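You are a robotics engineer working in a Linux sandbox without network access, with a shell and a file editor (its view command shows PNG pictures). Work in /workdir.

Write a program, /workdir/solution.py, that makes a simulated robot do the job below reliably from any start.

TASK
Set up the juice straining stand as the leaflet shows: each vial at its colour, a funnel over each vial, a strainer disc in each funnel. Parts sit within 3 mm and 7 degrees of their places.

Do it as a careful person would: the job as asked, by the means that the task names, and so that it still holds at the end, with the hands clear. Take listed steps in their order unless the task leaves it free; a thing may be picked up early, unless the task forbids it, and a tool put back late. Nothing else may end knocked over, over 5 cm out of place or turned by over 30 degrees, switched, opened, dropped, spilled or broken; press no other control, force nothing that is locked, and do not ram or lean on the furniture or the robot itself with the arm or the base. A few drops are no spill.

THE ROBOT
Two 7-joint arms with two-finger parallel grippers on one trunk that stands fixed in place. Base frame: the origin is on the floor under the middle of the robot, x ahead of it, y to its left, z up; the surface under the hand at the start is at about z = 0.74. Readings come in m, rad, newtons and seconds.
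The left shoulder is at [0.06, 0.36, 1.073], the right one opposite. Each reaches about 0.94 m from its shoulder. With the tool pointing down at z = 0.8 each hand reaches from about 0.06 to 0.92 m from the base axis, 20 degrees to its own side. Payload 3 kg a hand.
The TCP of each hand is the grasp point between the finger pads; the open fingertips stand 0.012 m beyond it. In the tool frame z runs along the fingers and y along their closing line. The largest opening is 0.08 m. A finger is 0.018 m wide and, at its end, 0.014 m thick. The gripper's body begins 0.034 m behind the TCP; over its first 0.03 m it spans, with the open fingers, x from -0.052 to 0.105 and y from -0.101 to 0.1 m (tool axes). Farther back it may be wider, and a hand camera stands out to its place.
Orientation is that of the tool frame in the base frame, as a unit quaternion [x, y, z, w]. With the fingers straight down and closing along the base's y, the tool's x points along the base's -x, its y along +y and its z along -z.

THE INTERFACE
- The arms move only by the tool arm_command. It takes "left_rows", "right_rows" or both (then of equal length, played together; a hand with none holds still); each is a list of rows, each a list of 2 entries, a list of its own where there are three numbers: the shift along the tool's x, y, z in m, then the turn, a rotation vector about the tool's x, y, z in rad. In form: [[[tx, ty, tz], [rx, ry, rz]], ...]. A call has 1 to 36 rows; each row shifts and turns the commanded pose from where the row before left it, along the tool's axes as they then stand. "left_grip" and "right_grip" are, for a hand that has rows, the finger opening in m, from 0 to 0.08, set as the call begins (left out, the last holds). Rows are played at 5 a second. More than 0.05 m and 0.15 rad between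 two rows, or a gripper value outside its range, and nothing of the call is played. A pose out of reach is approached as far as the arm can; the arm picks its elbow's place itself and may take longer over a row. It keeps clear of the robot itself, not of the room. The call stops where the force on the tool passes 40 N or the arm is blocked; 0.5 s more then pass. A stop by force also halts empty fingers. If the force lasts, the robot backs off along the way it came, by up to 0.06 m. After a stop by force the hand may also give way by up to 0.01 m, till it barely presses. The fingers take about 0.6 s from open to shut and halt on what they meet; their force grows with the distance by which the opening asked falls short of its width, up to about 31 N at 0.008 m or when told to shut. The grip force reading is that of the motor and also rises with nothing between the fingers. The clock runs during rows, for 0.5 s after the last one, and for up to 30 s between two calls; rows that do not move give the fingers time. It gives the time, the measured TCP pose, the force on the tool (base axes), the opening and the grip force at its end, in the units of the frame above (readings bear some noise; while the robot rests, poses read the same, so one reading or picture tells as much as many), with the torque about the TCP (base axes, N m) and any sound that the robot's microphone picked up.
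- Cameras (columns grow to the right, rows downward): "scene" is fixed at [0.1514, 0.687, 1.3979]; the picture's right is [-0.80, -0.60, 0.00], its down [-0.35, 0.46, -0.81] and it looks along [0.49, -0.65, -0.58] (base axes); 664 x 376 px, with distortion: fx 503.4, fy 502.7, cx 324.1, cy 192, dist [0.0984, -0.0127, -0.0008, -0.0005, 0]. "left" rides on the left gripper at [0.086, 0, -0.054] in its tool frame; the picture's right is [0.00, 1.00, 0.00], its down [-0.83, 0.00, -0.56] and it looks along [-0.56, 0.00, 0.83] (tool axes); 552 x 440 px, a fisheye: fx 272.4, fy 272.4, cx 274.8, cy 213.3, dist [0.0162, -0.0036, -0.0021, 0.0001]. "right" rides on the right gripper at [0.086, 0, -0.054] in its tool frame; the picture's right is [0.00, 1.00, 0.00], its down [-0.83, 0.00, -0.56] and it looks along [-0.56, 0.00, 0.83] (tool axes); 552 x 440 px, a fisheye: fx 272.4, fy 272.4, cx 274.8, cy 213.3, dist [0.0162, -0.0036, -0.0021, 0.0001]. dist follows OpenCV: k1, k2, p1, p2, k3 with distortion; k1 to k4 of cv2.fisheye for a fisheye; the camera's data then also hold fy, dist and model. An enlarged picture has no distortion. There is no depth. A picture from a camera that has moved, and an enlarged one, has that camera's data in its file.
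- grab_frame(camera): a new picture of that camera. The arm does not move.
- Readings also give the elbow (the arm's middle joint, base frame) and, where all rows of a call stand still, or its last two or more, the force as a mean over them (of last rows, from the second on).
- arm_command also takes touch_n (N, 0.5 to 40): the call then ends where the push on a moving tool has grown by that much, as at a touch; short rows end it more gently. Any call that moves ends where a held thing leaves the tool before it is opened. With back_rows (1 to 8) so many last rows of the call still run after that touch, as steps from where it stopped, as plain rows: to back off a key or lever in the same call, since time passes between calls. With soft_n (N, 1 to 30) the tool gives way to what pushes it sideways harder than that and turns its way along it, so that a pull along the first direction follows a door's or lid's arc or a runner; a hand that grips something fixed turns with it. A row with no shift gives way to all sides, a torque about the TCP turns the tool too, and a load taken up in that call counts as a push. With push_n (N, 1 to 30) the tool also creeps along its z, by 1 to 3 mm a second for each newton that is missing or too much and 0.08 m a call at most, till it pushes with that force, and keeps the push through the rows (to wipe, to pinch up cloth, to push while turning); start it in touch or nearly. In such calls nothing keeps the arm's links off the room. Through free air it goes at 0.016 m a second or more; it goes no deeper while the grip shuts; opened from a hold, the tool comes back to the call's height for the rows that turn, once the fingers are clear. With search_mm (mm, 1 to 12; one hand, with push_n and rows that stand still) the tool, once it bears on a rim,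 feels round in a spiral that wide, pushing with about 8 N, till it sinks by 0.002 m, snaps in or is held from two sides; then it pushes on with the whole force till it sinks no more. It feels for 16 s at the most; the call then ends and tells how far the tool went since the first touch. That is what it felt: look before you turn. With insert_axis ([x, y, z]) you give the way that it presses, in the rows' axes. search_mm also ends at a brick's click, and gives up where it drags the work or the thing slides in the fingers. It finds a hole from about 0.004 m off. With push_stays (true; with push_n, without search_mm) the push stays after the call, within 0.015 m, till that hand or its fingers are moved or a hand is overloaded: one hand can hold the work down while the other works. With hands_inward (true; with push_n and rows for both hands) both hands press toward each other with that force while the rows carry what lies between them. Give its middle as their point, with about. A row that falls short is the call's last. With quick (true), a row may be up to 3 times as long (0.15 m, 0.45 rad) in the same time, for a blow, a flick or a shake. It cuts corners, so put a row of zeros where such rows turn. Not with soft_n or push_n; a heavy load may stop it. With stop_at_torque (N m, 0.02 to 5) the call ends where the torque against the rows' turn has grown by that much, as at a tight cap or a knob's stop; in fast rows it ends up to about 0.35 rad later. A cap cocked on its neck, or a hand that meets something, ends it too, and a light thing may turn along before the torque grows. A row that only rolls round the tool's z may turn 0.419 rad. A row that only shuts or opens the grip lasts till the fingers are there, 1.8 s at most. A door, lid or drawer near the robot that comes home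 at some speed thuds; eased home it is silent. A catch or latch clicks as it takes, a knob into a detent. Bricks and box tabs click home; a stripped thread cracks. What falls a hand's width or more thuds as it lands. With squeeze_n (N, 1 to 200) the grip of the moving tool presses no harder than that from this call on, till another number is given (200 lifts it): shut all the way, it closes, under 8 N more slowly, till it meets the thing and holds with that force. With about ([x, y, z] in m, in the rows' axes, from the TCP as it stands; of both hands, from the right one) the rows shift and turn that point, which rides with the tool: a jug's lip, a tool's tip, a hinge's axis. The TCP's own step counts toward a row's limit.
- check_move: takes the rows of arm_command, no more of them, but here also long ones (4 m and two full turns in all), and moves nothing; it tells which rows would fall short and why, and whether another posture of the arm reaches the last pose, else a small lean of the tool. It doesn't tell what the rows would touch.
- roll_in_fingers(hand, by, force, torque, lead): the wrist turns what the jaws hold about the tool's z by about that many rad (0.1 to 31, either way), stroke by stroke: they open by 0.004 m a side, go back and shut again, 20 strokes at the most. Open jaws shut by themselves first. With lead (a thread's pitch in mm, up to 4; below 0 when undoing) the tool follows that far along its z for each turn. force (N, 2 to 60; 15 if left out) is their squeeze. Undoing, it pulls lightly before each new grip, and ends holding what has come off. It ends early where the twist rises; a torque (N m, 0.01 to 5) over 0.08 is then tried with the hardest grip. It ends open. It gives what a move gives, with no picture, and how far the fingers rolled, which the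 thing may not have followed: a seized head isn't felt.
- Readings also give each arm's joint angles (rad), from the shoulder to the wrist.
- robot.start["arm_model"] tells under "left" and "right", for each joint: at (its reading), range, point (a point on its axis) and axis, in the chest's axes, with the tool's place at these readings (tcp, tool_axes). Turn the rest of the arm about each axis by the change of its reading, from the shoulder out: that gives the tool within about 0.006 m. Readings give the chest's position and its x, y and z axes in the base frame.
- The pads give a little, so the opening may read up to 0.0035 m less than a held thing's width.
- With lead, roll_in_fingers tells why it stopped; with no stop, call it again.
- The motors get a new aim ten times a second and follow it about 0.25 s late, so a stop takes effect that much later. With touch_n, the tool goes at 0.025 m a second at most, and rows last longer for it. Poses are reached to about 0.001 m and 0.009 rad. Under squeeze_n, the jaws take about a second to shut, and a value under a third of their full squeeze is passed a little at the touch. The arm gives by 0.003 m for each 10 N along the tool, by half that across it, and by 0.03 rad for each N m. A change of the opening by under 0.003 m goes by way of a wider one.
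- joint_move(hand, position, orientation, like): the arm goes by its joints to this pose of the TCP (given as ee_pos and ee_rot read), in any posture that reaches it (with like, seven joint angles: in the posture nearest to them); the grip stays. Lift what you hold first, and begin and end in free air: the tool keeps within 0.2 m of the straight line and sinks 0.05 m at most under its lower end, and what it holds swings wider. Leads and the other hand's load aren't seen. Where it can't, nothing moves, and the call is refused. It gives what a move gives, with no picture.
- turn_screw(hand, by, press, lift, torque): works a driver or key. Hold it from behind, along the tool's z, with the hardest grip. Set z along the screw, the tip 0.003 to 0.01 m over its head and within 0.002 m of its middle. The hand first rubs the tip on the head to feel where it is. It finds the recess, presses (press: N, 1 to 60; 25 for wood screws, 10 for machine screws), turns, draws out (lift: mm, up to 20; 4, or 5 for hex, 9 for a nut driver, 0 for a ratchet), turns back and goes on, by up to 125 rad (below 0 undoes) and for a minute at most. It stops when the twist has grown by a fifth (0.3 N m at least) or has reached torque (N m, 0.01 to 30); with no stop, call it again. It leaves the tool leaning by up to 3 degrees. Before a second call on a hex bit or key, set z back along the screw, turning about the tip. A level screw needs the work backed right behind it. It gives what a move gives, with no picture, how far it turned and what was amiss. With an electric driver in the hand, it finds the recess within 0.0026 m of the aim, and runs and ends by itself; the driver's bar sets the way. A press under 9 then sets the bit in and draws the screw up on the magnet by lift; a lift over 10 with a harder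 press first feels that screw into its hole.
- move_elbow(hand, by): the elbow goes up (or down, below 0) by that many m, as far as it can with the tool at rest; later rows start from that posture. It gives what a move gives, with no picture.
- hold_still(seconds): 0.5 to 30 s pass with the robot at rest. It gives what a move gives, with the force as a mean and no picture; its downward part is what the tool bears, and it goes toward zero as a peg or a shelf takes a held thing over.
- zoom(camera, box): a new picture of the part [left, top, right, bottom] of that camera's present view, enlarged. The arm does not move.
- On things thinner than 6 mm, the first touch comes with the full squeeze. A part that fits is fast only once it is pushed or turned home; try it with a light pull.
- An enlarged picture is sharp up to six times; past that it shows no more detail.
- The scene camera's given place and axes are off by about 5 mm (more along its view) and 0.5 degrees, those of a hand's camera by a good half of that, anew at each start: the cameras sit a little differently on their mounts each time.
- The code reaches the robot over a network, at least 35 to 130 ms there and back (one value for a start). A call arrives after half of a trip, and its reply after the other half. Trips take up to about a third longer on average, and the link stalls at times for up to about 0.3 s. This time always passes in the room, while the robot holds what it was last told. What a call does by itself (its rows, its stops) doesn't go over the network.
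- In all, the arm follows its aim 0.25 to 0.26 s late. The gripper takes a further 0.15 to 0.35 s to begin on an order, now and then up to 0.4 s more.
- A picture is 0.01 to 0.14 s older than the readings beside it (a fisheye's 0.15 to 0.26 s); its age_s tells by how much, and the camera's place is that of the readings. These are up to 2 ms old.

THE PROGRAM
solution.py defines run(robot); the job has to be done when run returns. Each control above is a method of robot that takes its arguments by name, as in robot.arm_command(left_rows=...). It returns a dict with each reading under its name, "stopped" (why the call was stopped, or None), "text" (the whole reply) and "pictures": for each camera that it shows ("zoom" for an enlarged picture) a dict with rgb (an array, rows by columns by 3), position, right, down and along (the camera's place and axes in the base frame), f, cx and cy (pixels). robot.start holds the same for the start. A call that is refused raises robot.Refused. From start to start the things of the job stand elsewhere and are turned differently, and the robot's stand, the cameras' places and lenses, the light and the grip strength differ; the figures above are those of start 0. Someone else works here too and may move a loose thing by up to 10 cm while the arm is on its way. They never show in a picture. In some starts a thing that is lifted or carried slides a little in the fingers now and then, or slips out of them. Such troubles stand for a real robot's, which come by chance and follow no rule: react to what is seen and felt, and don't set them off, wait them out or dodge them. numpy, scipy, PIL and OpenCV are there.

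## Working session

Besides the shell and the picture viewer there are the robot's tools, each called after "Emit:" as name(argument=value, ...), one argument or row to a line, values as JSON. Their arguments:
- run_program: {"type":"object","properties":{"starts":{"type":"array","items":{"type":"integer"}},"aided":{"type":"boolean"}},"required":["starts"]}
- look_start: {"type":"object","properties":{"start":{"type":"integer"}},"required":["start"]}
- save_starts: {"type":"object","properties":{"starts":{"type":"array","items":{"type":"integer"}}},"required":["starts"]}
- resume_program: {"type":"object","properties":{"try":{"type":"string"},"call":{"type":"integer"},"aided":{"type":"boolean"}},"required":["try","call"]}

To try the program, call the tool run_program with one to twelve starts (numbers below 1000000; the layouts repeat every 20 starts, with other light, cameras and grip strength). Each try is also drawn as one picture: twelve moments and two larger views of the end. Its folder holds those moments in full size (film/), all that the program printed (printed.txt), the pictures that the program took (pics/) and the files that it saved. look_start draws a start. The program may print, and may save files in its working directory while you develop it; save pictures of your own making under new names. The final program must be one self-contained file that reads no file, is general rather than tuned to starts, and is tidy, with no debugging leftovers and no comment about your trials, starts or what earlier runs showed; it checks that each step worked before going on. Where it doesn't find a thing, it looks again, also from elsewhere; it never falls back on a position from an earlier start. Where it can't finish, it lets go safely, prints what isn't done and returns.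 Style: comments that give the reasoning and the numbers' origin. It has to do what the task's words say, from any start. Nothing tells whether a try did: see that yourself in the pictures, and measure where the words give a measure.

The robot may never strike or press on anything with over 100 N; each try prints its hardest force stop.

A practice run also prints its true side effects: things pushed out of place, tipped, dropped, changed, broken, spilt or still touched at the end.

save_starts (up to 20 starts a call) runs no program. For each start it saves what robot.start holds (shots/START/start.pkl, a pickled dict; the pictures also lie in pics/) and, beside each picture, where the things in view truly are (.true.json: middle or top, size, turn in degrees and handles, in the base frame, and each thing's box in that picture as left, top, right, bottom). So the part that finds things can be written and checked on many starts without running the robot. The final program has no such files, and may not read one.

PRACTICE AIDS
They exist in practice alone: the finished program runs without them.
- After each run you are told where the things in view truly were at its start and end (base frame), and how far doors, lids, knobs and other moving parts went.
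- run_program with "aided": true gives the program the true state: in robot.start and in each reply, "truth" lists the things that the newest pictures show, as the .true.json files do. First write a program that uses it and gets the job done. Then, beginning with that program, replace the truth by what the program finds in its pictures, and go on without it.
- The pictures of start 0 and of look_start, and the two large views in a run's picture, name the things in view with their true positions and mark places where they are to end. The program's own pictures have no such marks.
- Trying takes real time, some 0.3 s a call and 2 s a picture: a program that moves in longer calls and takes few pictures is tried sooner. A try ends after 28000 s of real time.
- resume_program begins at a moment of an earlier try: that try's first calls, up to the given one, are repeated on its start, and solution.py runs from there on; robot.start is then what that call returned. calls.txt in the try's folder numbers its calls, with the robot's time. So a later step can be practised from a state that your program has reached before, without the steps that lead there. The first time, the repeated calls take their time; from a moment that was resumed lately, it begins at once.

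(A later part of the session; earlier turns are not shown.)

Emit:
run_program(
  starts=[219,220,221,222,223,225,228,233,237,239,240,253],
)

```text
start 219: the program ran to its end; ended at 915 s after 525 calls; force stops 0; side effects: none; picture: runs/028_start219/film.png
truly, at the start (base frame, m): pillar middle [0.584, 0.391, 0.786], turned -82.0 degrees; pillar middle [0.562, 0.437, 0.786], turned -97.0 degrees; bridge bar middle [0.535, 0.124, 0.746], turned -92.0 degrees; red vial middle [0.723, 0.348, 0.771], turned 62.0 degrees; filter funnel middle [0.642, -0.111, 0.761], turned 71.0 degrees; strainer disc middle [0.579, -0.11, 0.762], turned -91.0 degrees; yellow vial middle [0.767, 0.26, 0.771], turned -118.0 degrees; filter funnel middle [0.66, -0.22, 0.778], turned -90.0 degrees; strainer disc middle [0.576, -0.164, 0.762], turned 167.0 degrees; green vial middle [0.639, 0.474, 0.771], turned 134.0 degrees; filter funnel middle [0.66, -0.276, 0.778], turned -90.0 degrees; strainer disc middle [0.624, -0.388, 0.762], turned -9.0 degrees; blue vial middle [0.658, 0.351, 0.771], turned 88.0 degrees; filter funnel middle [0.865, -0.179, 0.768], turned -175.0 degrees; strainer disc middle [0.511, -0.143, 0.762], turned -148.0 degrees; purple vial middle [0.678, 0.419, 0.771], turned 156.0 degrees
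truly, at the end (base frame, m): pillar middle [0.659, 0.258, 0.794], turned -82.0 degrees; pillar middle [0.659, -0.058, 0.794], turned -98.0 degrees; bridge bar middle [0.659, 0.099, 0.83], turned -90.0 degrees; red vial middle [0.658, 0.211, 0.779], turned 62.0 degrees; filter funnel middle [0.659, 0.212, 0.836], turned 36.0 degrees; strainer disc middle [0.658, 0.212, 0.862], turned -92.0 degrees; yellow vial middle [0.659, 0.156, 0.779], turned -118.0 degrees; filter funnel middle [0.659, 0.099, 0.836], turned -90.0 degrees; strainer disc middle [0.66, 0.1, 0.862], turned 167.0 degrees; green vial middle [0.658, 0.1, 0.779], turned 134.0 degrees; filter funnel middle [0.658, 0.155, 0.836], turned -91.0 degrees; strainer disc middle [0.659, 0.044, 0.862], turned -10.0 degrees; blue vial middle [0.658, 0.044, 0.779], turned 89.0 degrees; filter funnel middle [0.658, -0.013, 0.836], turned -130.0 degrees; strainer disc middle [0.658, 0.155, 0.862], turned -147.0 degrees; purple vial middle [0.658, -0.011, 0.779], turned 156.0 degrees
81 identify funnel [ 0.642 -0.111  0.762] lean 48 hd 91 -> funnel [ 0.642 -0.111  0.762] lean 47 hd 91 0.82 [12, 13, 14] 19s
333 Taking stock: a bar is not where it was.
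358 aside bar [0.546 0.205 0.752] lean 0 hd -109 -> bar [0.546 0.205 0.752] lean 0 hd -109 False
404 push bar [0.546 0.205 0.752] lean 0 hd -94 True
838 inspect 104 106 b(-0.1 -0.4) f(-1.2 0.1) f(-1.2 -0.5) f(-0.9 -0.8) f(-0.0 -1.0) f(-0.5 -0.8) d(-1.7 -0.6) d(-1.4 -0.3) d(-2.1 -0.2) d(-1.8 -0.8) d(-0.5 0.1)
910 inspect 112 114 b(-0.1 -0.4) f(-0.3 0.4) f(-1.1 -0.4) f(-0.2 -0.1) f(0.1 -0.8) f(-0.4 -1.0) d(-1.5 0.9) d(-1.4 -0.4) d(0.5 1.0) d(0.1 0.4) d(-0.3 -0.1)
915 The stand is set up.
915 end real 1100

start 220: the program ran to its end; ended at 842 s after 502 calls; force stops 0; side effects: none; picture: runs/028_start220/film.png
truly, at the start (base frame, m): pillar middle [0.596, 0.239, 0.786], turned -103.0 degrees; pillar middle [0.653, 0.388, 0.786], turned -118.0 degrees; bridge bar middle [0.842, 0.195, 0.746], turned -89.0 degrees; red vial middle [0.72, 0.383, 0.771], turned -176.0 degrees; filter funnel middle [0.713, -0.162, 0.761], turned 13.0 degrees; strainer disc middle [0.603, -0.134, 0.762], turned -91.0 degrees; yellow vial middle [0.696, 0.309, 0.771], turned -106.0 degrees; filter funnel middle [0.71, -0.27, 0.778], turned -90.0 degrees; strainer disc middle [0.539, -0.138, 0.762], turned -89.0 degrees; green vial middle [0.757, 0.45, 0.771], turned -66.0 degrees; filter funnel middle [0.74, -0.38, 0.768], turned 29.0 degrees; strainer disc middle [0.657, -0.44, 0.762], turned -2.0 degrees; blue vial middle [0.647, 0.261, 0.771], turned -93.0 degrees; filter funnel middle [0.77, -0.242, 0.778], turned -90.0 degrees; strainer disc middle [0.618, -0.205, 0.762], turned -41.0 degrees; purple vial middle [0.925, 0.346, 0.771], turned 89.0 degrees
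truly, at the end (base frame, m): pillar middle [0.709, 0.208, 0.794], turned -104.0 degrees; pillar middle [0.708, -0.108, 0.794], turned -102.0 degrees; bridge bar middle [0.709, 0.05, 0.83], turned -90.0 degrees; red vial middle [0.708, 0.163, 0.779], turned -176.0 degrees; filter funnel middle [0.709, 0.05, 0.836], turned 16.0 degrees; strainer disc middle [0.71, 0.105, 0.862], turned -90.0 degrees; yellow vial middle [0.708, 0.106, 0.779], turned -105.0 degrees; filter funnel middle [0.708, 0.161, 0.836], turned -106.0 degrees; strainer disc middle [0.708, 0.161, 0.862], turned -89.0 degrees; green vial middle [0.709, 0.05, 0.779], turned -66.0 degrees; filter funnel middle [0.708, -0.007, 0.836], turned 30.0 degrees; strainer disc middle [0.71, 0.049, 0.862], turned -3.0 degrees; blue vial middle [0.708, -0.006, 0.779], turned -93.0 degrees; filter funnel middle [0.709, 0.105, 0.836], turned -106.0 degrees; strainer disc middle [0.708, -0.006, 0.862], turned -41.0 degrees; purple vial middle [0.708, -0.062, 0.779], turned 44.0 degrees
82 identify funnel [ 0.713 -0.162  0.762] lean 48 hd 93 -> funnel [ 0.712 -0.162  0.761] lean 47 hd 92 0.80 [12, 13, 14] 19s
120 aside funnel [ 0.712 -0.162  0.762] lean 47 hd 92 -> funnel [ 0.709 -0.327  0.778] lean 0 hd -27 True
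786 inspect 99 101 b(-0.1 0.2) f(-0.7 -0.3) f(-1.2 0.6) f(-1.1 -0.2) f(-0.8 -0.3) f(-0.1 0.3) d(-1.3 -0.3) d(-2.4 -0.1) d(-2.4 0.9) d(-1.3 0.6) d(-1.1 0.3)
836 inspect 105 107 b(-0.2 0.3) f(-0.5 -0.2) f(0.1 0.0) f(0.3 0.2) f(-0.8 -0.3) f(-0.2 0.4) d(-1.3 -0.3) d(0.7 0.0) d(0.3 -0.6) d(-1.3 0.5) d(-1.0 0.2)
842 The stand is set up.
842 end real 1047

start 221: the program ran to its end; ended at 918 s after 539 calls; force stops 0; side effects: none; picture: runs/028_start221/film.png
truly, at the start (base frame, m): pillar middle [0.359, 0.229, 0.786], turned -104.0 degrees; pillar middle [0.263, 0.326, 0.786], turned -76.0 degrees; bridge bar middle [0.268, -0.011, 0.746], turned -95.0 degrees; red vial middle [0.412, 0.353, 0.771], turned 89.0 degrees; filter funnel middle [0.41, -0.264, 0.778], turned -90.0 degrees; strainer disc middle [0.352, -0.231, 0.762], turned -120.0 degrees; yellow vial middle [0.47, 0.25, 0.771], turned -77.0 degrees; filter funnel middle [0.41, -0.32, 0.778], turned -90.0 degrees; strainer disc middle [0.306, -0.309, 0.762], turned -77.0 degrees; green vial middle [0.465, 0.41, 0.771], turned 145.0 degrees; filter funnel middle [0.392, -0.427, 0.768], turned 117.0 degrees; strainer disc middle [0.327, -0.394, 0.762], turned -97.0 degrees; blue vial middle [0.424, 0.282, 0.771], turned 93.0 degrees; filter funnel middle [0.597, -0.335, 0.768], turned 9.0 degrees; strainer disc middle [0.246, -0.308, 0.762], turned -75.0 degrees; purple vial middle [0.553, 0.27, 0.771], turned 105.0 degrees
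truly, at the end (base frame, m): pillar middle [0.409, 0.158, 0.794], turned -104.0 degrees; pillar middle [0.409, -0.158, 0.794], turned -16.0 degrees; bridge bar middle [0.409, -0.001, 0.83], turned -90.0 degrees; red vial middle [0.408, 0.111, 0.779], turned 74.0 degrees; filter funnel middle [0.408, 0.056, 0.836], turned -89.0 degrees; strainer disc middle [0.409, 0.113, 0.862], turned -120.0 degrees; yellow vial middle [0.409, 0.055, 0.779], turned -92.0 degrees; filter funnel middle [0.408, 0.0, 0.836], turned -90.0 degrees; strainer disc middle [0.408, -0.001, 0.862], turned -79.0 degrees; green vial middle [0.408, 0.0, 0.779], turned 146.0 degrees; filter funnel middle [0.408, -0.113, 0.836], turned 122.0 degrees; strainer disc middle [0.409, -0.058, 0.862], turned -74.0 degrees; blue vial middle [0.41, -0.057, 0.779], turned 107.0 degrees; filter funnel middle [0.408, -0.057, 0.836], turned 9.0 degrees; strainer disc middle [0.408, 0.056, 0.862], turned -75.0 degrees; purple vial middle [0.409, -0.111, 0.779], turned 113.0 degrees
100 Taking stock: the left hand did not arrive: stopped in row 8 (left hand): the held thing left the tool; the commanded pose is now the measured one.
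769 aside disc [ 0.328 -0.396  0.763] lean 0 hd 25 -> disc [ 0.475 -0.48   0.763] lean 0 hd 146 True
828 aside disc [ 0.269 -0.399  0.762] lean 0 hd 6 -> disc [ 0.406 -0.48   0.763] lean 0 hd 158 True
866 inspect 105 107 b(0.0 -1.1) f(0.1 -1.5) f(-0.5 -0.0) f(-0.7 -0.0) f(-0.8 -1.0) f(-0.8 -0.7) d(-1.8 -1.1) d(-1.7 0.2) d(-1.6 -0.2) d(-0.3 -0.8) d(-2.2 -0.8)
910 inspect 111 113 b(0.0 -1.0) f(0.4 -0.0) f(-0.4 0.1) f(-0.6 -0.0) f(-0.8 -1.0) f(-0.5 -0.5) d(0.1 1.2) d(-1.5 0.1) d(-1.3 -0.2) d(-0.0 -0.7) d(-0.5 1.3)
918 The stand is set up.
918 end real 1118

start 222: the program ran to its end; ended at 980 s after 568 calls; force stops 0; side effects: none; picture: runs/028_start222/film.png
truly, at the start (base frame, m): pillar middle [0.449, 0.362, 0.786], turned -105.0 degrees; pillar middle [0.434, 0.413, 0.786], turned -96.0 degrees; bridge bar middle [0.437, 0.133, 0.746], turned -87.0 degrees; red vial middle [0.547, 0.448, 0.771], turned -78.0 degrees; filter funnel middle [0.56, -0.164, 0.778], turned -90.0 degrees; strainer disc middle [0.455, -0.106, 0.762], turned -96.0 degrees; yellow vial middle [0.708, 0.304, 0.771], turned 132.0 degrees; filter funnel middle [0.56, -0.22, 0.778], turned -90.0 degrees; strainer disc middle [0.505, -0.119, 0.762], turned -90.0 degrees; green vial middle [0.535, 0.508, 0.771], turned -84.0 degrees; filter funnel middle [0.55, -0.349, 0.758], turned -101.0 degrees; strainer disc middle [0.511, -0.413, 0.762], turned 110.0 degrees; blue vial middle [0.559, 0.323, 0.771], turned 37.0 degrees; filter funnel middle [0.705, -0.231, 0.768], turned 70.0 degrees; strainer disc middle [0.392, -0.116, 0.762], turned 31.0 degrees; purple vial middle [0.73, 0.44, 0.771], turned -95.0 degrees
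truly, at the end (base frame, m): pillar middle [0.559, -0.059, 0.794], turned -106.0 degrees; pillar middle [0.559, 0.257, 0.794], turned -96.0 degrees; bridge bar middle [0.559, 0.098, 0.83], turned -90.0 degrees; red vial middle [0.559, 0.213, 0.779], turned -78.0 degrees; filter funnel middle [0.559, 0.155, 0.836], turned -89.0 degrees; strainer disc middle [0.56, 0.212, 0.862], turned -95.0 degrees; yellow vial middle [0.56, 0.155, 0.779], turned 121.0 degrees; filter funnel middle [0.558, 0.099, 0.836], turned -85.0 degrees; strainer disc middle [0.559, 0.044, 0.862], turned -90.0 degrees; green vial middle [0.56, 0.099, 0.779], turned -76.0 degrees; filter funnel middle [0.559, 0.211, 0.836], turned -18.0 degrees; strainer disc middle [0.56, -0.013, 0.862], turned 111.0 degrees; blue vial middle [0.56, 0.043, 0.779], turned 34.0 degrees; filter funnel middle [0.559, 0.043, 0.836], turned 69.0 degrees; strainer disc middle [0.56, 0.155, 0.862], turned 31.0 degrees; purple vial middle [0.559, -0.013, 0.779], turned -79.0 degrees
76 identify funnel [ 0.551 -0.348  0.757] lean 57 hd -95 -> funnel [ 0.55  -0.348  0.758] lean 58 hd -95 0.72 [12, 13, 14] 4s
101 identify vial [0.535 0.508 0.773] lean 0 hd -142 -> vial [0.535 0.507 0.772] lean 1 hd -144 0.67 [15, 16, 17] 2s
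119 identify vial [0.559 0.323 0.772] lean 1 hd 178 -> vial [0.559 0.323 0.772] lean 0 hd 20 0.67 [18, 19, 20] 2s
167 Taking stock: the left hand did not arrive: stopped in row 18 (left hand): the held thing left the tool; the commanded pose is now the measured one.
213 identify vial [0.559 0.131 0.791] lean 0 hd 32 -> vial [0.559 0.131 0.79 ] lean 179 hd -113 0.79 [29, 30, 31] 2s
213 flipped vial [0.559 0.131 0.79 ] lean 1 hd 67
261 Taking stock: the left hand did not arrive: stopped in row 8 (left hand): the held thing left the tool; the commanded pose is now the measured one.
900 inspect 113 115 b(0.2 -1.3) f(-0.8 -0.6) f(-0.7 -0.3) f(-0.6 -0.7) f(-0.2 -1.0) f(0.1 -1.0) d(-1.8 0.7) d(-1.7 -0.3) d(-1.2 -1.0) d(-1.5 -1.2) d(0.8 -0.0)
952 inspect 119 121 b(0.2 -1.2) f(-0.7 0.2) f(-1.1 -0.2) f(-0.9 -0.7) f(0.0 -0.3) f(-0.2 -0.9) d(-0.0 0.6) d(-2.0 -0.3) d(-1.6 -0.9) d(-0.6 0.5) d(0.4 -0.1)
975 inspect 123 125 b(0.0 -1.2) f(-0.6 0.4) f(-0.2 -0.2) f(-0.9 -0.7) f(-0.0 -0.4) f(-0.2 -1.1) d(0.1 0.8) d(0.3 0.1) d(-1.5 -0.9) d(-0.5 0.5) d(0.3 -0.2)
980 The stand is set up.
980 end real 1202

start 223: the program ran to its end; ended at 922 s after 529 calls; force stops 0; side effects: none; picture: runs/028_start223/film.png
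truly, at the start (base frame, m): pillar middle [0.507, 0.237, 0.786], turned -59.0 degrees; pillar middle [0.529, 0.342, 0.786], turned -63.0 degrees; bridge bar middle [0.485, 0.002, 0.746], turned 77.0 degrees; red vial middle [0.5, 0.292, 0.771], turned -33.0 degrees; filter funnel middle [0.61, -0.264, 0.778], turned -90.0 degrees; strainer disc middle [0.501, -0.208, 0.762], turned 94.0 degrees; yellow vial middle [0.65, 0.233, 0.771], turned 18.0 degrees; filter funnel middle [0.61, -0.32, 0.778], turned -90.0 degrees; strainer disc middle [0.529, -0.27, 0.762], turned -112.0 degrees; green vial middle [0.593, 0.371, 0.771], turned 56.0 degrees; filter funnel middle [0.652, -0.471, 0.761], turned -160.0 degrees; strainer disc middle [0.471, -0.49, 0.762], turned 158.0 degrees; blue vial middle [0.651, 0.311, 0.771], turned 133.0 degrees; filter funnel middle [0.67, -0.292, 0.778], turned -90.0 degrees; strainer disc middle [0.522, -0.329, 0.762], turned -74.0 degrees; purple vial middle [0.78, 0.297, 0.771], turned -112.0 degrees
truly, at the end (base frame, m): pillar middle [0.609, 0.158, 0.794], turned -59.0 degrees; pillar middle [0.609, -0.158, 0.794], turned -47.0 degrees; bridge bar middle [0.609, -0.001, 0.83], turned 90.0 degrees; red vial middle [0.61, 0.113, 0.779], turned -33.0 degrees; filter funnel middle [0.609, -0.001, 0.836], turned -90.0 degrees; strainer disc middle [0.61, 0.111, 0.862], turned 103.0 degrees; yellow vial middle [0.608, 0.057, 0.779], turned 17.0 degrees; filter funnel middle [0.609, 0.055, 0.836], turned -88.0 degrees; strainer disc middle [0.61, 0.056, 0.862], turned -109.0 degrees; green vial middle [0.609, 0.001, 0.779], turned 56.0 degrees; filter funnel middle [0.609, 0.112, 0.836], turned -153.0 degrees; strainer disc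 middle [0.61, -0.113, 0.862], turned 161.0 degrees; blue vial middle [0.608, -0.056, 0.779], turned 133.0 degrees; filter funnel middle [0.609, -0.058, 0.836], turned -90.0 degrees; strainer disc middle [0.608, -0.002, 0.862], turned -74.0 degrees; purple vial middle [0.608, -0.112, 0.779], turned -113.0 degrees
75 identify funnel [ 0.653 -0.471  0.761] lean 88 hd -70 -> funnel [ 0.653 -0.47   0.761] lean 90 hd -70 0.67 [12, 13, 14] 2s
434 aside funnel [ 0.653 -0.47   0.761] lean 90 hd -70 -> funnel [ 0.679 -0.479  0.758] lean 57 hd 0 True
830 inspect 99 101 b(-0.7 -0.3) f(-0.8 0.4) f(-1.6 -1.0) f(-0.5 -0.4) f(-1.5 -1.0) f(-1.1 -0.6) d(-0.9 1.7) d(-1.6 -1.0) d(-1.2 -1.3) d(-2.3 -1.4) d(-1.6 0.8)
915 inspect 109 111 b(-0.8 -0.1) f(-0.7 0.0) f(-0.1 -0.4) f(-0.5 -0.3) f(-0.8 -1.0) f(0.3 -0.6) d(0.2 -0.5) d(0.6 0.1) d(-1.4 -1.1) d(-0.3 -0.9) d(0.5 0.1)
922 The stand is set up.
922 end real 1171

start 225: the program ran to its end; ended at 748 s after 469 calls; force stops 0; side effects: none; picture: runs/028_start225/film.png
truly, at the start (base frame, m): pillar middle [0.46, 0.305, 0.786], turned -96.0 degrees; pillar middle [0.39, 0.342, 0.786], turned -96.0 degrees; bridge bar middle [0.422, 0.084, 0.746], turned 77.0 degrees; red vial middle [0.67, 0.411, 0.771], turned 157.0 degrees; filter funnel middle [0.56, -0.214, 0.778], turned -90.0 degrees; strainer disc middle [0.456, -0.134, 0.762], turned -56.0 degrees; yellow vial middle [0.639, 0.25, 0.771], turned 61.0 degrees; filter funnel middle [0.56, -0.27, 0.778], turned -90.0 degrees; strainer disc middle [0.481, -0.228, 0.762], turned 138.0 degrees; green vial middle [0.499, 0.359, 0.771], turned 73.0 degrees; filter funnel middle [0.613, -0.384, 0.768], turned 42.0 degrees; strainer disc middle [0.501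, -0.301, 0.762], turned -67.0 degrees; blue vial middle [0.575, 0.279, 0.771], turned -59.0 degrees; filter funnel middle [0.709, -0.16, 0.768], turned -78.0 degrees; strainer disc middle [0.399, -0.202, 0.762], turned 136.0 degrees; purple vial middle [0.706, 0.244, 0.771], turned 35.0 degrees
truly, at the end (base frame, m): pillar middle [0.559, -0.108, 0.794], turned -96.0 degrees; pillar middle [0.559, 0.208, 0.794], turned -114.0 degrees; bridge bar middle [0.559, 0.049, 0.83], turned 90.0 degrees; red vial middle [0.558, 0.162, 0.779], turned 157.0 degrees; filter funnel middle [0.558, 0.049, 0.836], turned -91.0 degrees; strainer disc middle [0.56, 0.161, 0.862], turned -55.0 degrees; yellow vial middle [0.559, 0.105, 0.779], turned 61.0 degrees; filter funnel middle [0.559, 0.161, 0.836], turned -90.0 degrees; strainer disc middle [0.559, 0.106, 0.862], turned 139.0 degrees; green vial middle [0.558, 0.05, 0.779], turned 72.0 degrees; filter funnel middle [0.559, -0.064, 0.836], turned 41.0 degrees; strainer disc middle [0.56, -0.007, 0.862], turned -70.0 degrees; blue vial middle [0.558, -0.007, 0.779], turned -59.0 degrees; filter funnel middle [0.558, 0.106, 0.836], turned -77.0 degrees; strainer disc middle [0.558, 0.049, 0.862], turned 137.0 degrees; purple vial middle [0.558, -0.063, 0.779], turned 50.0 degrees
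703 inspect 93 95 b(-0.7 -0.5) f(-1.4 -0.7) f(-1.5 -0.3) f(-1.3 -1.0) f(0.2 -0.4) f(0.8 -1.3) d(-2.3 0.1) d(-2.5 0.4) d(-1.5 -1.0) d(0.6 -0.7) d(-0.4 -0.2)
740 inspect 99 101 b(-0.7 -0.7) f(0.1 -0.2) f(-0.7 0.0) f(-1.2 -1.0) f(0.2 -0.4) f(0.7 -1.3) d(0.1 -0.9) d(-0.2 0.2) d(-1.4 -0.9) d(0.7 -0.8) d(-0.3 -0.1)
748 The stand is set up.
748 end real 966

start 228: the program ran to its end; ended at 717 s after 431 calls; force stops 0; side effects: none; picture: runs/028_start228/film.png
truly, at the start (base frame, m): pillar middle [0.402, 0.282, 0.786], turned -63.0 degrees; pillar middle [0.451, 0.405, 0.786], turned -61.0 degrees; bridge bar middle [0.443, 0.054, 0.746], turned -99.0 degrees; red vial middle [0.62, 0.291, 0.771], turned -7.0 degrees; filter funnel middle [0.56, -0.214, 0.778], turned -90.0 degrees; strainer disc middle [0.489, -0.182, 0.762], turned -65.0 degrees; yellow vial middle [0.607, 0.343, 0.771], turned 8.0 degrees; filter funnel middle [0.56, -0.27, 0.778], turned -90.0 degrees; strainer disc middle [0.447, -0.279, 0.762], turned -152.0 degrees; green vial middle [0.684, 0.421, 0.771], turned 44.0 degrees; filter funnel middle [0.619, -0.435, 0.768], turned 50.0 degrees; strainer disc middle [0.446, -0.381, 0.762], turned -31.0 degrees; blue vial middle [0.479, 0.323, 0.771], turned -15.0 degrees; filter funnel middle [0.684, -0.246, 0.768], turned -108.0 degrees; strainer disc middle [0.426, -0.159, 0.762], turned 29.0 degrees; purple vial middle [0.664, 0.23, 0.771], turned 156.0 degrees
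truly, at the end (base frame, m): pillar middle [0.559, 0.208, 0.794], turned -63.0 degrees; pillar middle [0.559, -0.108, 0.794], turned -61.0 degrees; bridge bar middle [0.559, 0.049, 0.83], turned -90.0 degrees; red vial middle [0.56, 0.163, 0.779], turned -6.0 degrees; filter funnel middle [0.558, 0.105, 0.836], turned -90.0 degrees; strainer disc middle [0.559, 0.105, 0.862], turned -64.0 degrees; yellow vial middle [0.559, 0.106, 0.779], turned 7.0 degrees; filter funnel middle [0.559, 0.048, 0.836], turned -91.0 degrees; strainer disc middle [0.559, 0.049, 0.862], turned -151.0 degrees; green vial middle [0.558, 0.049, 0.779], turned 44.0 degrees; filter funnel middle [0.559, 0.161, 0.836], turned 51.0 degrees; strainer disc middle [0.558, -0.007, 0.862], turned -30.0 degrees; blue vial middle [0.559, -0.006, 0.779], turned -30.0 degrees; filter funnel middle [0.558, -0.063, 0.836], turned -80.0 degrees; strainer disc middle [0.56, 0.161, 0.862], turned 28.0 degrees; purple vial middle [0.559, -0.063, 0.779], turned 156.0 degrees
708 inspect 93 95 b(-0.1 -0.6) f(-0.4 -0.6) f(-0.6 -0.9) f(0.5 -1.3) f(-0.4 -1.2) f(-0.5 -0.6) d(0.1 -0.1) d(0.2 -0.7) d(-0.4 -0.4) d(-1.6 0.0) d(-1.0 0.5)
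717 The stand is set up.
717 end real 898

start 233: the program ran to its end; ended at 2267 s after 1051 calls; force stops 0; side effects: none; picture: runs/028_start233/film.png
truly, at the start (base frame, m): pillar middle [0.572, 0.217, 0.786], turned -73.0 degrees; pillar middle [0.497, 0.354, 0.786], turned -98.0 degrees; bridge bar middle [0.77, 0.162, 0.746], turned -92.0 degrees; red vial middle [0.624, 0.385, 0.771], turned -157.0 degrees; filter funnel middle [0.656, -0.162, 0.761], turned 6.0 degrees; strainer disc middle [0.549, -0.084, 0.762], turned 96.0 degrees; yellow vial middle [0.689, 0.28, 0.771], turned -117.0 degrees; filter funnel middle [0.66, -0.27, 0.778], turned -90.0 degrees; strainer disc middle [0.518, -0.145, 0.762], turned -98.0 degrees; green vial middle [0.678, 0.568, 0.771], turned 33.0 degrees; filter funnel middle [0.706, -0.406, 0.768], turned 92.0 degrees; strainer disc middle [0.604, -0.363, 0.762], turned 37.0 degrees; blue vial middle [0.514, 0.283, 0.771], turned 143.0 degrees; filter funnel middle [0.773, -0.204, 0.757], turned -88.0 degrees; strainer disc middle [0.542, -0.234, 0.762], turned -86.0 degrees; purple vial middle [0.678, 0.344, 0.771], turned -177.0 degrees
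truly, at the end (base frame, m): pillar middle [0.659, 0.208, 0.794], turned -73.0 degrees; pillar middle [0.659, -0.108, 0.794], turned -97.0 degrees; bridge bar middle [0.659, 0.049, 0.83], turned -90.0 degrees; red vial middle [0.658, 0.162, 0.779], turned -157.0 degrees; filter funnel middle [0.659, -0.063, 0.836], turned 117.0 degrees; strainer disc middle [0.66, 0.162, 0.862], turned 101.0 degrees; yellow vial middle [0.66, 0.107, 0.779], turned -7.0 degrees; filter funnel middle [0.659, 0.105, 0.836], turned -72.0 degrees; strainer disc middle [0.66, 0.106, 0.862], turned -100.0 degrees; green vial middle [0.658, 0.049, 0.779], turned 33.0 degrees; filter funnel middle [0.659, 0.049, 0.836], turned 92.0 degrees; strainer disc middle [0.659, 0.05, 0.862], turned 40.0 degrees; blue vial middle [0.66, -0.007, 0.779], turned 157.0 degrees; filter funnel middle [0.659, 0.162, 0.836], turned -105.0 degrees; strainer disc middle [0.659, -0.006, 0.862], turned -85.0 degrees; purple vial middle [0.658, -0.063, 0.779], turned -175.0 degrees
, 162, 163] 5s
1486 push funnel [ 0.659 -0.158  0.758] lean 59 hd 20 True
1486 aside funnel [ 0.659 -0.158  0.758] lean 59 hd 20 -> funnel [ 0.659 -0.158  0.758] lean 59 hd 20 False
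1556 identify funnel [ 0.659 -0.158  0.758] lean 59 hd 20 -> funnel [ 0.659 -0.158  0.758] lean 58 hd 20 0.73 [168, 169, 170] 4s
1556 push funnel [ 0.66  -0.159  0.758] lean 58 hd 21 True
1556 aside funnel [ 0.659 -0.158  0.758] lean 58 hd 20 -> funnel [ 0.659 -0.158  0.758] lean 58 hd 20 False
1630 identify funnel [ 0.641 -0.16   0.758] lean 58 hd 19 -> funnel [ 0.641 -0.16   0.758] lean 59 hd 19 0.70 [175, 176, 177] 4s
1630 push funnel [ 0.659 -0.159  0.758] lean 58 hd 21 True
1630 aside funnel [ 0.641 -0.16   0.758] lean 59 hd 19 -> funnel [ 0.641 -0.16   0.758] lean 59 hd 19 False
1694 identify funnel [ 0.64  -0.161  0.758] lean 58 hd 19 -> funnel [ 0.639 -0.161  0.758] lean 59 hd 19 0.73 [182, 183, 184] 4s
1694 push funnel [ 0.64  -0.16   0.758] lean 58 hd 19 True
1694 aside funnel [ 0.639 -0.161  0.758] lean 59 hd 19 -> funnel [ 0.639 -0.161  0.758] lean 59 hd 19 False
1758 identify funnel [ 0.639 -0.16   0.758] lean 59 hd 19 -> funnel [ 0.639 -0.161  0.758] lean 59 hd 19 0.70 [189, 190, 191] 4s
1758 push funnel [ 0.639 -0.16   0.758] lean 59 hd 20 True
1758 aside funnel [ 0.639 -0.161  0.758] lean 59 hd 19 -> funnel [ 0.639 -0.161  0.758] lean 59 hd 19 False
1845 identify funnel [ 0.639 -0.161  0.758] lean 59 hd 19 -> funnel [ 0.639 -0.161  0.758] lean 58 hd 19 0.68 [196, 197, 198] 3s
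1845 push funnel [ 0.639 -0.161  0.758] lean 59 hd 20 True
1845 aside funnel [ 0.639 -0.161  0.758] lean 58 hd 19 -> funnel [ 0.639 -0.161  0.758] lean 58 hd 19 False
1917 identify funnel [ 0.622 -0.164  0.758] lean 59 hd 19 -> funnel [ 0.622 -0.164  0.758] lean 58 hd 19 0.68 [203, 204, 205] 3s
1917 push funnel [ 0.639 -0.161  0.758] lean 58 hd 20 True
1917 aside funnel [ 0.622 -0.164  0.758] lean 58 hd 19 -> funnel [ 0.622 -0.164  0.758] lean 58 hd 19 False
1987 identify funnel [ 0.584 -0.166  0.758] lean 58 hd 3 -> funnel [ 0.583 -0.166  0.757] lean 60 hd 3 0.72 [210, 211, 212] 3s
1987 push funnel [ 0.623 -0.165  0.758] lean 58 hd 20 True
2233 inspect 239 241 b(-0.4 -0.7) f(0.4 0.2) f(0.1 -0.6) f(0.3 -0.6) f(-1.1 -1.5) f(-0.2 -0.5) d(1.2 0.4) d(0.4 -0.1) d(-0.3 0.2) d(-2.1 -1.1) d(-0.1 -0.7)
2260 inspect 243 245 b(-0.3 -0.7) f(0.4 0.1) f(0.1 -0.7) f(0.3 -0.6) f(-0.4 -0.6) f(-0.1 -0.5) d(1.0 0.3) d(0.3 -0.2) d(-0.2 0.2) d(-0.4 0.4) d(-0.0 -0.7)
2267 The stand is set up.
2267 end real 2526

start 237: the program ran to its end; ended at 730 s after 461 calls; force stops 0; side effects: none; picture: runs/028_start237/film.png
truly, at the start (base frame, m): pillar middle [0.441, 0.277, 0.786], turned -116.0 degrees; pillar middle [0.489, 0.233, 0.786], turned -89.0 degrees; bridge bar middle [0.458, 0.03, 0.746], turned -92.0 degrees; red vial middle [0.526, 0.348, 0.771], turned -86.0 degrees; filter funnel middle [0.56, -0.214, 0.778], turned -90.0 degrees; strainer disc middle [0.426, -0.217, 0.762], turned -106.0 degrees; yellow vial middle [0.677, 0.211, 0.771], turned 59.0 degrees; filter funnel middle [0.56, -0.27, 0.778], turned -90.0 degrees; strainer disc middle [0.496, -0.254, 0.762], turned -117.0 degrees; green vial middle [0.452, 0.366, 0.771], turned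 153.0 degrees; filter funnel middle [0.56, -0.326, 0.778], turned -90.0 degrees; strainer disc middle [0.474, -0.341, 0.762], turned -101.0 degrees; blue vial middle [0.585, 0.342, 0.771], turned -74.0 degrees; filter funnel middle [0.673, -0.14, 0.768], turned -123.0 degrees; strainer disc middle [0.37, -0.07, 0.762], turned 48.0 degrees; purple vial middle [0.669, 0.275, 0.771], turned 104.0 degrees
truly, at the end (base frame, m): pillar middle [0.559, 0.208, 0.794], turned -117.0 degrees; pillar middle [0.559, -0.108, 0.794], turned -90.0 degrees; bridge bar middle [0.559, 0.049, 0.83], turned -90.0 degrees; red vial middle [0.558, 0.161, 0.779], turned -87.0 degrees; filter funnel middle [0.559, 0.105, 0.836], turned -90.0 degrees; strainer disc middle [0.559, 0.049, 0.862], turned -107.0 degrees; yellow vial middle [0.559, 0.105, 0.779], turned 59.0 degrees; filter funnel middle [0.56, 0.05, 0.836], turned -90.0 degrees; strainer disc middle [0.56, -0.007, 0.862], turned -116.0 degrees; green vial middle [0.558, 0.05, 0.779], turned 151.0 degrees; filter funnel middle [0.558, 0.161, 0.836], turned -91.0 degrees; strainer disc middle [0.559, -0.063, 0.862], turned -101.0 degrees; blue vial middle [0.558, -0.007, 0.779], turned -74.0 degrees; filter funnel middle [0.56, -0.007, 0.836], turned -124.0 degrees; strainer disc middle [0.559, 0.161, 0.862], turned 47.0 degrees; purple vial middle [0.558, -0.063, 0.779], turned 103.0 degrees
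77 aside bar [0.457 0.03  0.752] lean 0 hd 135 -> bar [0.432 0.031 0.752] lean 0 hd 83 True
697 inspect 97 99 b(-0.1 -0.5) f(-1.2 0.2) f(-0.8 0.1) f(0.2 0.2) f(-0.6 -0.6) f(0.5 -0.7) d(-1.1 0.1) d(-0.3 0.4) d(-0.7 0.2) d(-2.0 0.3) d(-1.1 -0.2)
722 inspect 101 103 b(-0.1 -0.5) f(-1.2 -0.0) f(-0.7 0.0) f(0.3 0.1) f(0.4 -0.5) f(0.6 -0.7) d(-1.3 -0.1) d(-0.1 0.4) d(-0.8 -0.0) d(0.7 -0.3) d(-1.0 -0.3)
730 The stand is set up.
730 end real 914

start 239: the program ran to its end; ended at 848 s after 507 calls; force stops 0; side effects: none; picture: runs/028_start239/film.png
truly, at the start (base frame, m): pillar middle [0.584, 0.391, 0.786], turned -82.0 degrees; pillar middle [0.562, 0.437, 0.786], turned -97.0 degrees; bridge bar middle [0.535, 0.124, 0.746], turned -92.0 degrees; red vial middle [0.723, 0.348, 0.771], turned 62.0 degrees; filter funnel middle [0.642, -0.111, 0.761], turned 71.0 degrees; strainer disc middle [0.579, -0.11, 0.762], turned -91.0 degrees; yellow vial middle [0.767, 0.26, 0.771], turned -118.0 degrees; filter funnel middle [0.66, -0.22, 0.778], turned -90.0 degrees; strainer disc middle [0.576, -0.164, 0.762], turned 167.0 degrees; green vial middle [0.639, 0.474, 0.771], turned 134.0 degrees; filter funnel middle [0.66, -0.276, 0.778], turned -90.0 degrees; strainer disc middle [0.624, -0.388, 0.762], turned -9.0 degrees; blue vial middle [0.658, 0.351, 0.771], turned 88.0 degrees; filter funnel middle [0.865, -0.179, 0.768], turned -175.0 degrees; strainer disc middle [0.511, -0.143, 0.762], turned -148.0 degrees; purple vial middle [0.678, 0.419, 0.771], turned 156.0 degrees
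truly, at the end (base frame, m): pillar middle [0.659, 0.258, 0.794], turned -82.0 degrees; pillar middle [0.659, -0.058, 0.794], turned -97.0 degrees; bridge bar middle [0.658, 0.1, 0.83], turned -90.0 degrees; red vial middle [0.659, 0.211, 0.779], turned 62.0 degrees; filter funnel middle [0.659, 0.211, 0.836], turned 36.0 degrees; strainer disc middle [0.66, 0.212, 0.862], turned -91.0 degrees; yellow vial middle [0.658, 0.156, 0.779], turned -119.0 degrees; filter funnel middle [0.658, 0.099, 0.836], turned -89.0 degrees; strainer disc middle [0.658, 0.099, 0.862], turned 169.0 degrees; green vial middle [0.658, 0.099, 0.779], turned 134.0 degrees; filter funnel middle [0.658, 0.156, 0.836], turned -96.0 degrees; strainer disc middle [0.659, 0.043, 0.862], turned 5.0 degrees; blue vial middle [0.658, 0.044, 0.779], turned 89.0 degrees; filter funnel middle [0.659, -0.012, 0.836], turned -129.0 degrees; strainer disc middle [0.659, 0.156, 0.862], turned -147.0 degrees; purple vial middle [0.658, -0.011, 0.779], turned 158.0 degrees
80 identify funnel [ 0.643 -0.11   0.763] lean 49 hd 91 -> funnel [ 0.643 -0.11   0.763] lean 47 hd 90 0.77 [12, 13, 14] 2s
658 Taking stock: a disc is not where it was.
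767 inspect 100 102 b(-0.6 0.1) f(-0.1 0.3) f(-0.9 -0.3) f(-1.3 -0.3) f(-1.2 0.9) f(0.4 0.9) d(0.5 1.2) d(-1.5 1.1) d(-1.5 0.0) d(-0.9 1.6) d(0.2 2.3)
818 inspect 106 108 b(-0.7 0.2) f(0.0 0.1) f(-0.7 0.3) f(-1.0 -0.3) f(-0.9 0.8) f(0.6 0.5) d(0.9 0.9) d(0.4 0.2) d(-1.2 0.0) d(-0.8 1.7) d(-0.1 0.5)
843 inspect 110 112 b(-0.6 0.1) f(0.0 0.1) f(-0.7 0.3) f(-1.1 -0.4) f(-0.8 0.4) f(0.5 0.4) d(0.8 0.8) d(0.4 0.1) d(-1.4 -0.0) d(-0.7 -0.5) d(-0.2 0.4)
848 The stand is set up.
848 end real 1091

start 240: the program ran to its end; ended at 865 s after 485 calls; force stops 0; side effects: none; picture: runs/028_start240/film.png
truly, at the start (base frame, m): pillar middle [0.596, 0.239, 0.786], turned -103.0 degrees; pillar middle [0.653, 0.388, 0.786], turned -118.0 degrees; bridge bar middle [0.842, 0.195, 0.746], turned -89.0 degrees; red vial middle [0.72, 0.383, 0.771], turned -176.0 degrees; filter funnel middle [0.713, -0.162, 0.761], turned 13.0 degrees; strainer disc middle [0.603, -0.134, 0.762], turned -91.0 degrees; yellow vial middle [0.696, 0.309, 0.771], turned -106.0 degrees; filter funnel middle [0.71, -0.27, 0.778], turned -90.0 degrees; strainer disc middle [0.539, -0.138, 0.762], turned -89.0 degrees; green vial middle [0.757, 0.45, 0.771], turned -66.0 degrees; filter funnel middle [0.74, -0.38, 0.768], turned 29.0 degrees; strainer disc middle [0.657, -0.44, 0.762], turned -2.0 degrees; blue vial middle [0.647, 0.261, 0.771], turned -93.0 degrees; filter funnel middle [0.77, -0.242, 0.778], turned -90.0 degrees; strainer disc middle [0.618, -0.205, 0.762], turned -41.0 degrees; purple vial middle [0.925, 0.346, 0.771], turned 89.0 degrees
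truly, at the end (base frame, m): pillar middle [0.709, 0.208, 0.794], turned -103.0 degrees; pillar middle [0.709, -0.108, 0.794], turned -104.0 degrees; bridge bar middle [0.709, 0.049, 0.83], turned -90.0 degrees; red vial middle [0.708, 0.161, 0.779], turned -177.0 degrees; filter funnel middle [0.71, 0.048, 0.836], turned 14.0 degrees; strainer disc middle [0.71, 0.107, 0.862], turned -90.0 degrees; yellow vial middle [0.708, 0.106, 0.779], turned -105.0 degrees; filter funnel middle [0.709, 0.161, 0.836], turned -105.0 degrees; strainer disc middle [0.71, 0.161, 0.862], turned -88.0 degrees; green vial middle [0.708, 0.049, 0.779], turned -67.0 degrees; filter funnel middle [0.709, -0.007, 0.836], turned 29.0 degrees; strainer disc middle [0.71, 0.049, 0.862], turned -2.0 degrees; blue vial middle [0.708, -0.006, 0.779], turned -93.0 degrees; filter funnel middle [0.709, 0.106, 0.836], turned -90.0 degrees; strainer disc middle [0.709, -0.008, 0.862], turned -41.0 degrees; purple vial middle [0.708, -0.062, 0.779], turned 44.0 degrees
82 identify funnel [ 0.712 -0.161  0.763] lean 49 hd 92 -> funnel [ 0.712 -0.161  0.761] lean 48 hd 93 0.74 [12, 13, 14] 9s
114 identify pillar [0.653 0.387 0.786] lean 1 hd 134 -> pillar [0.652 0.387 0.787] lean 0 hd 92 0.59 [15, 16, 17] 3s
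158 aside funnel [ 0.712 -0.161  0.762] lean 48 hd 93 -> funnel [ 0.709 -0.327  0.778] lean 0 hd -11 True
824 inspect 102 104 b(-0.4 -0.3) f(-0.6 0.0) f(-0.6 -0.5) f(0.2 -1.3) f(-0.5 -0.8) f(-0.6 0.2) d(0.0 -0.3) d(-2.4 -0.3) d(0.4 -0.4) d(-0.6 -1.1) d(0.0 0.2)
860 inspect 106 108 b(-0.4 -0.3) f(-0.5 0.4) f(0.1 0.5) f(0.3 -1.2) f(-0.4 -0.6) f(-0.6 0.5) d(0.0 -0.4) d(-0.2 1.2) d(0.4 -0.4) d(-0.5 -0.8) d(-0.0 0.5)
865 The stand is set up.
865 end real 1003

start 253: the program ran to its end; ended at 1252 s after 676 calls; force stops 0; side effects: none; picture: runs/028_start253/film.png
truly, at the start (base frame, m): pillar middle [0.572, 0.217, 0.786], turned -73.0 degrees; pillar middle [0.498, 0.354, 0.786], turned -98.0 degrees; bridge bar middle [0.77, 0.162, 0.746], turned -92.0 degrees; red vial middle [0.624, 0.385, 0.771], turned -157.0 degrees; filter funnel middle [0.656, -0.162, 0.761], turned 6.0 degrees; strainer disc middle [0.549, -0.085, 0.762], turned 96.0 degrees; yellow vial middle [0.689, 0.28, 0.771], turned -117.0 degrees; filter funnel middle [0.66, -0.27, 0.778], turned -90.0 degrees; strainer disc middle [0.518, -0.145, 0.762], turned -98.0 degrees; green vial middle [0.678, 0.567, 0.771], turned 33.0 degrees; filter funnel middle [0.706, -0.407, 0.768], turned 92.0 degrees; strainer disc middle [0.604, -0.363, 0.762], turned 37.0 degrees; blue vial middle [0.514, 0.283, 0.771], turned 143.0 degrees; filter funnel middle [0.773, -0.205, 0.757], turned -88.0 degrees; strainer disc middle [0.542, -0.234, 0.762], turned -86.0 degrees; purple vial middle [0.678, 0.344, 0.771], turned -178.0 degrees
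truly, at the end (base frame, m): pillar middle [0.659, 0.208, 0.794], turned -73.0 degrees; pillar middle [0.66, -0.108, 0.794], turned 146.0 degrees; bridge bar middle [0.66, 0.049, 0.83], turned -90.0 degrees; red vial middle [0.658, 0.162, 0.779], turned -157.0 degrees; filter funnel middle [0.66, 0.106, 0.836], turned 0.0 degrees; strainer disc middle [0.661, 0.161, 0.862], turned 105.0 degrees; yellow vial middle [0.658, 0.106, 0.779], turned -118.0 degrees; filter funnel middle [0.659, 0.049, 0.836], turned -88.0 degrees; strainer disc middle [0.66, 0.106, 0.862], turned -102.0 degrees; green vial middle [0.658, 0.049, 0.779], turned -13.0 degrees; filter funnel middle [0.659, -0.007, 0.836], turned 92.0 degrees; strainer disc middle [0.66, 0.05, 0.862], turned 40.0 degrees; blue vial middle [0.658, -0.006, 0.779], turned 142.0 degrees; filter funnel middle [0.661, -0.063, 0.836], turned -105.0 degrees; strainer disc middle [0.658, -0.008, 0.862], turned -86.0 degrees; purple vial middle [0.66, -0.061, 0.779], turned -174.0 degrees
84 identify funnel [ 0.655 -0.162  0.762] lean 49 hd 86 -> funnel [ 0.655 -0.162  0.762] lean 48 hd 85 0.78 [12, 13, 14] 2s
104 identify funnel [ 0.772 -0.204  0.758] lean 59 hd 2 -> funnel [ 0.772 -0.204  0.758] lean 60 hd 2 0.72 [15, 16, 17] 3s
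104 aside bar [0.77  0.161 0.752] lean 0 hd 61 -> bar [0.77  0.161 0.752] lean 0 hd 61 False
220 Taking stock: the left hand did not arrive: stopped in row 7 (left hand): the held thing left the tool; the commanded pose is now the measured one.
264 identify vial [0.709 0.376 0.754] lean 90 hd 46 -> vial [0.709 0.376 0.754] lean 90 hd 46 0.83 [34, 35, 36] 2s
414 Taking stock: the left hand did not arrive: stopped in row 29 (left hand): the held thing left the tool; the commanded pose is now the measured one.
459 identify pillar [0.527 0.209 0.751] lean 90 hd 49 -> pillar [0.527 0.209 0.751] lean 90 hd 49 0.52 [57, 58, 59] 1s
492 aside pillar [0.527 0.209 0.751] lean 90 hd 49 -> pillar [0.519 0.318 0.751] lean 90 hd 30 True
544 aside bar [0.769 0.161 0.752] lean 0 hd 71 -> bar [0.769 0.161 0.752] lean 0 hd 71 False
598 push bar [0.769 0.161 0.752] lean 0 hd 71 True
684 Taking stock: the funnel did not stay in its place.
756 aside funnel [ 0.655 -0.163  0.762] lean 50 hd 82 -> funnel [0.521 0.048 0.758] lean 58 hd 86 True
1132 Taking stock: the right hand did not arrive: stopped in row 12 (right hand): the held thing left the tool; the commanded pose is now the measured one.
1190 inspect 136 138 b(0.6 -0.5) f(-0.8 0.7) f(0.3 0.4) f(-0.3 -0.1) f(-0.0 -0.4) f(1.4 0.1) d(-1.8 0.9) d(-0.1 0.7) d(-2.0 -0.0) d(-1.6 -0.6) d(-0.4 0.3)
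1246 inspect 142 144 b(0.9 -0.6) f(0.5 0.5) f(0.6 0.3) f(0.1 -0.0) f(0.3 -0.5) f(1.8 0.1) d(1.1 -0.0) d(0.3 0.8) d(0.4 0.4) d(-1.3 -0.8) d(0.1 0.1)
1252 The stand is set up.
1252 end real 1417
```

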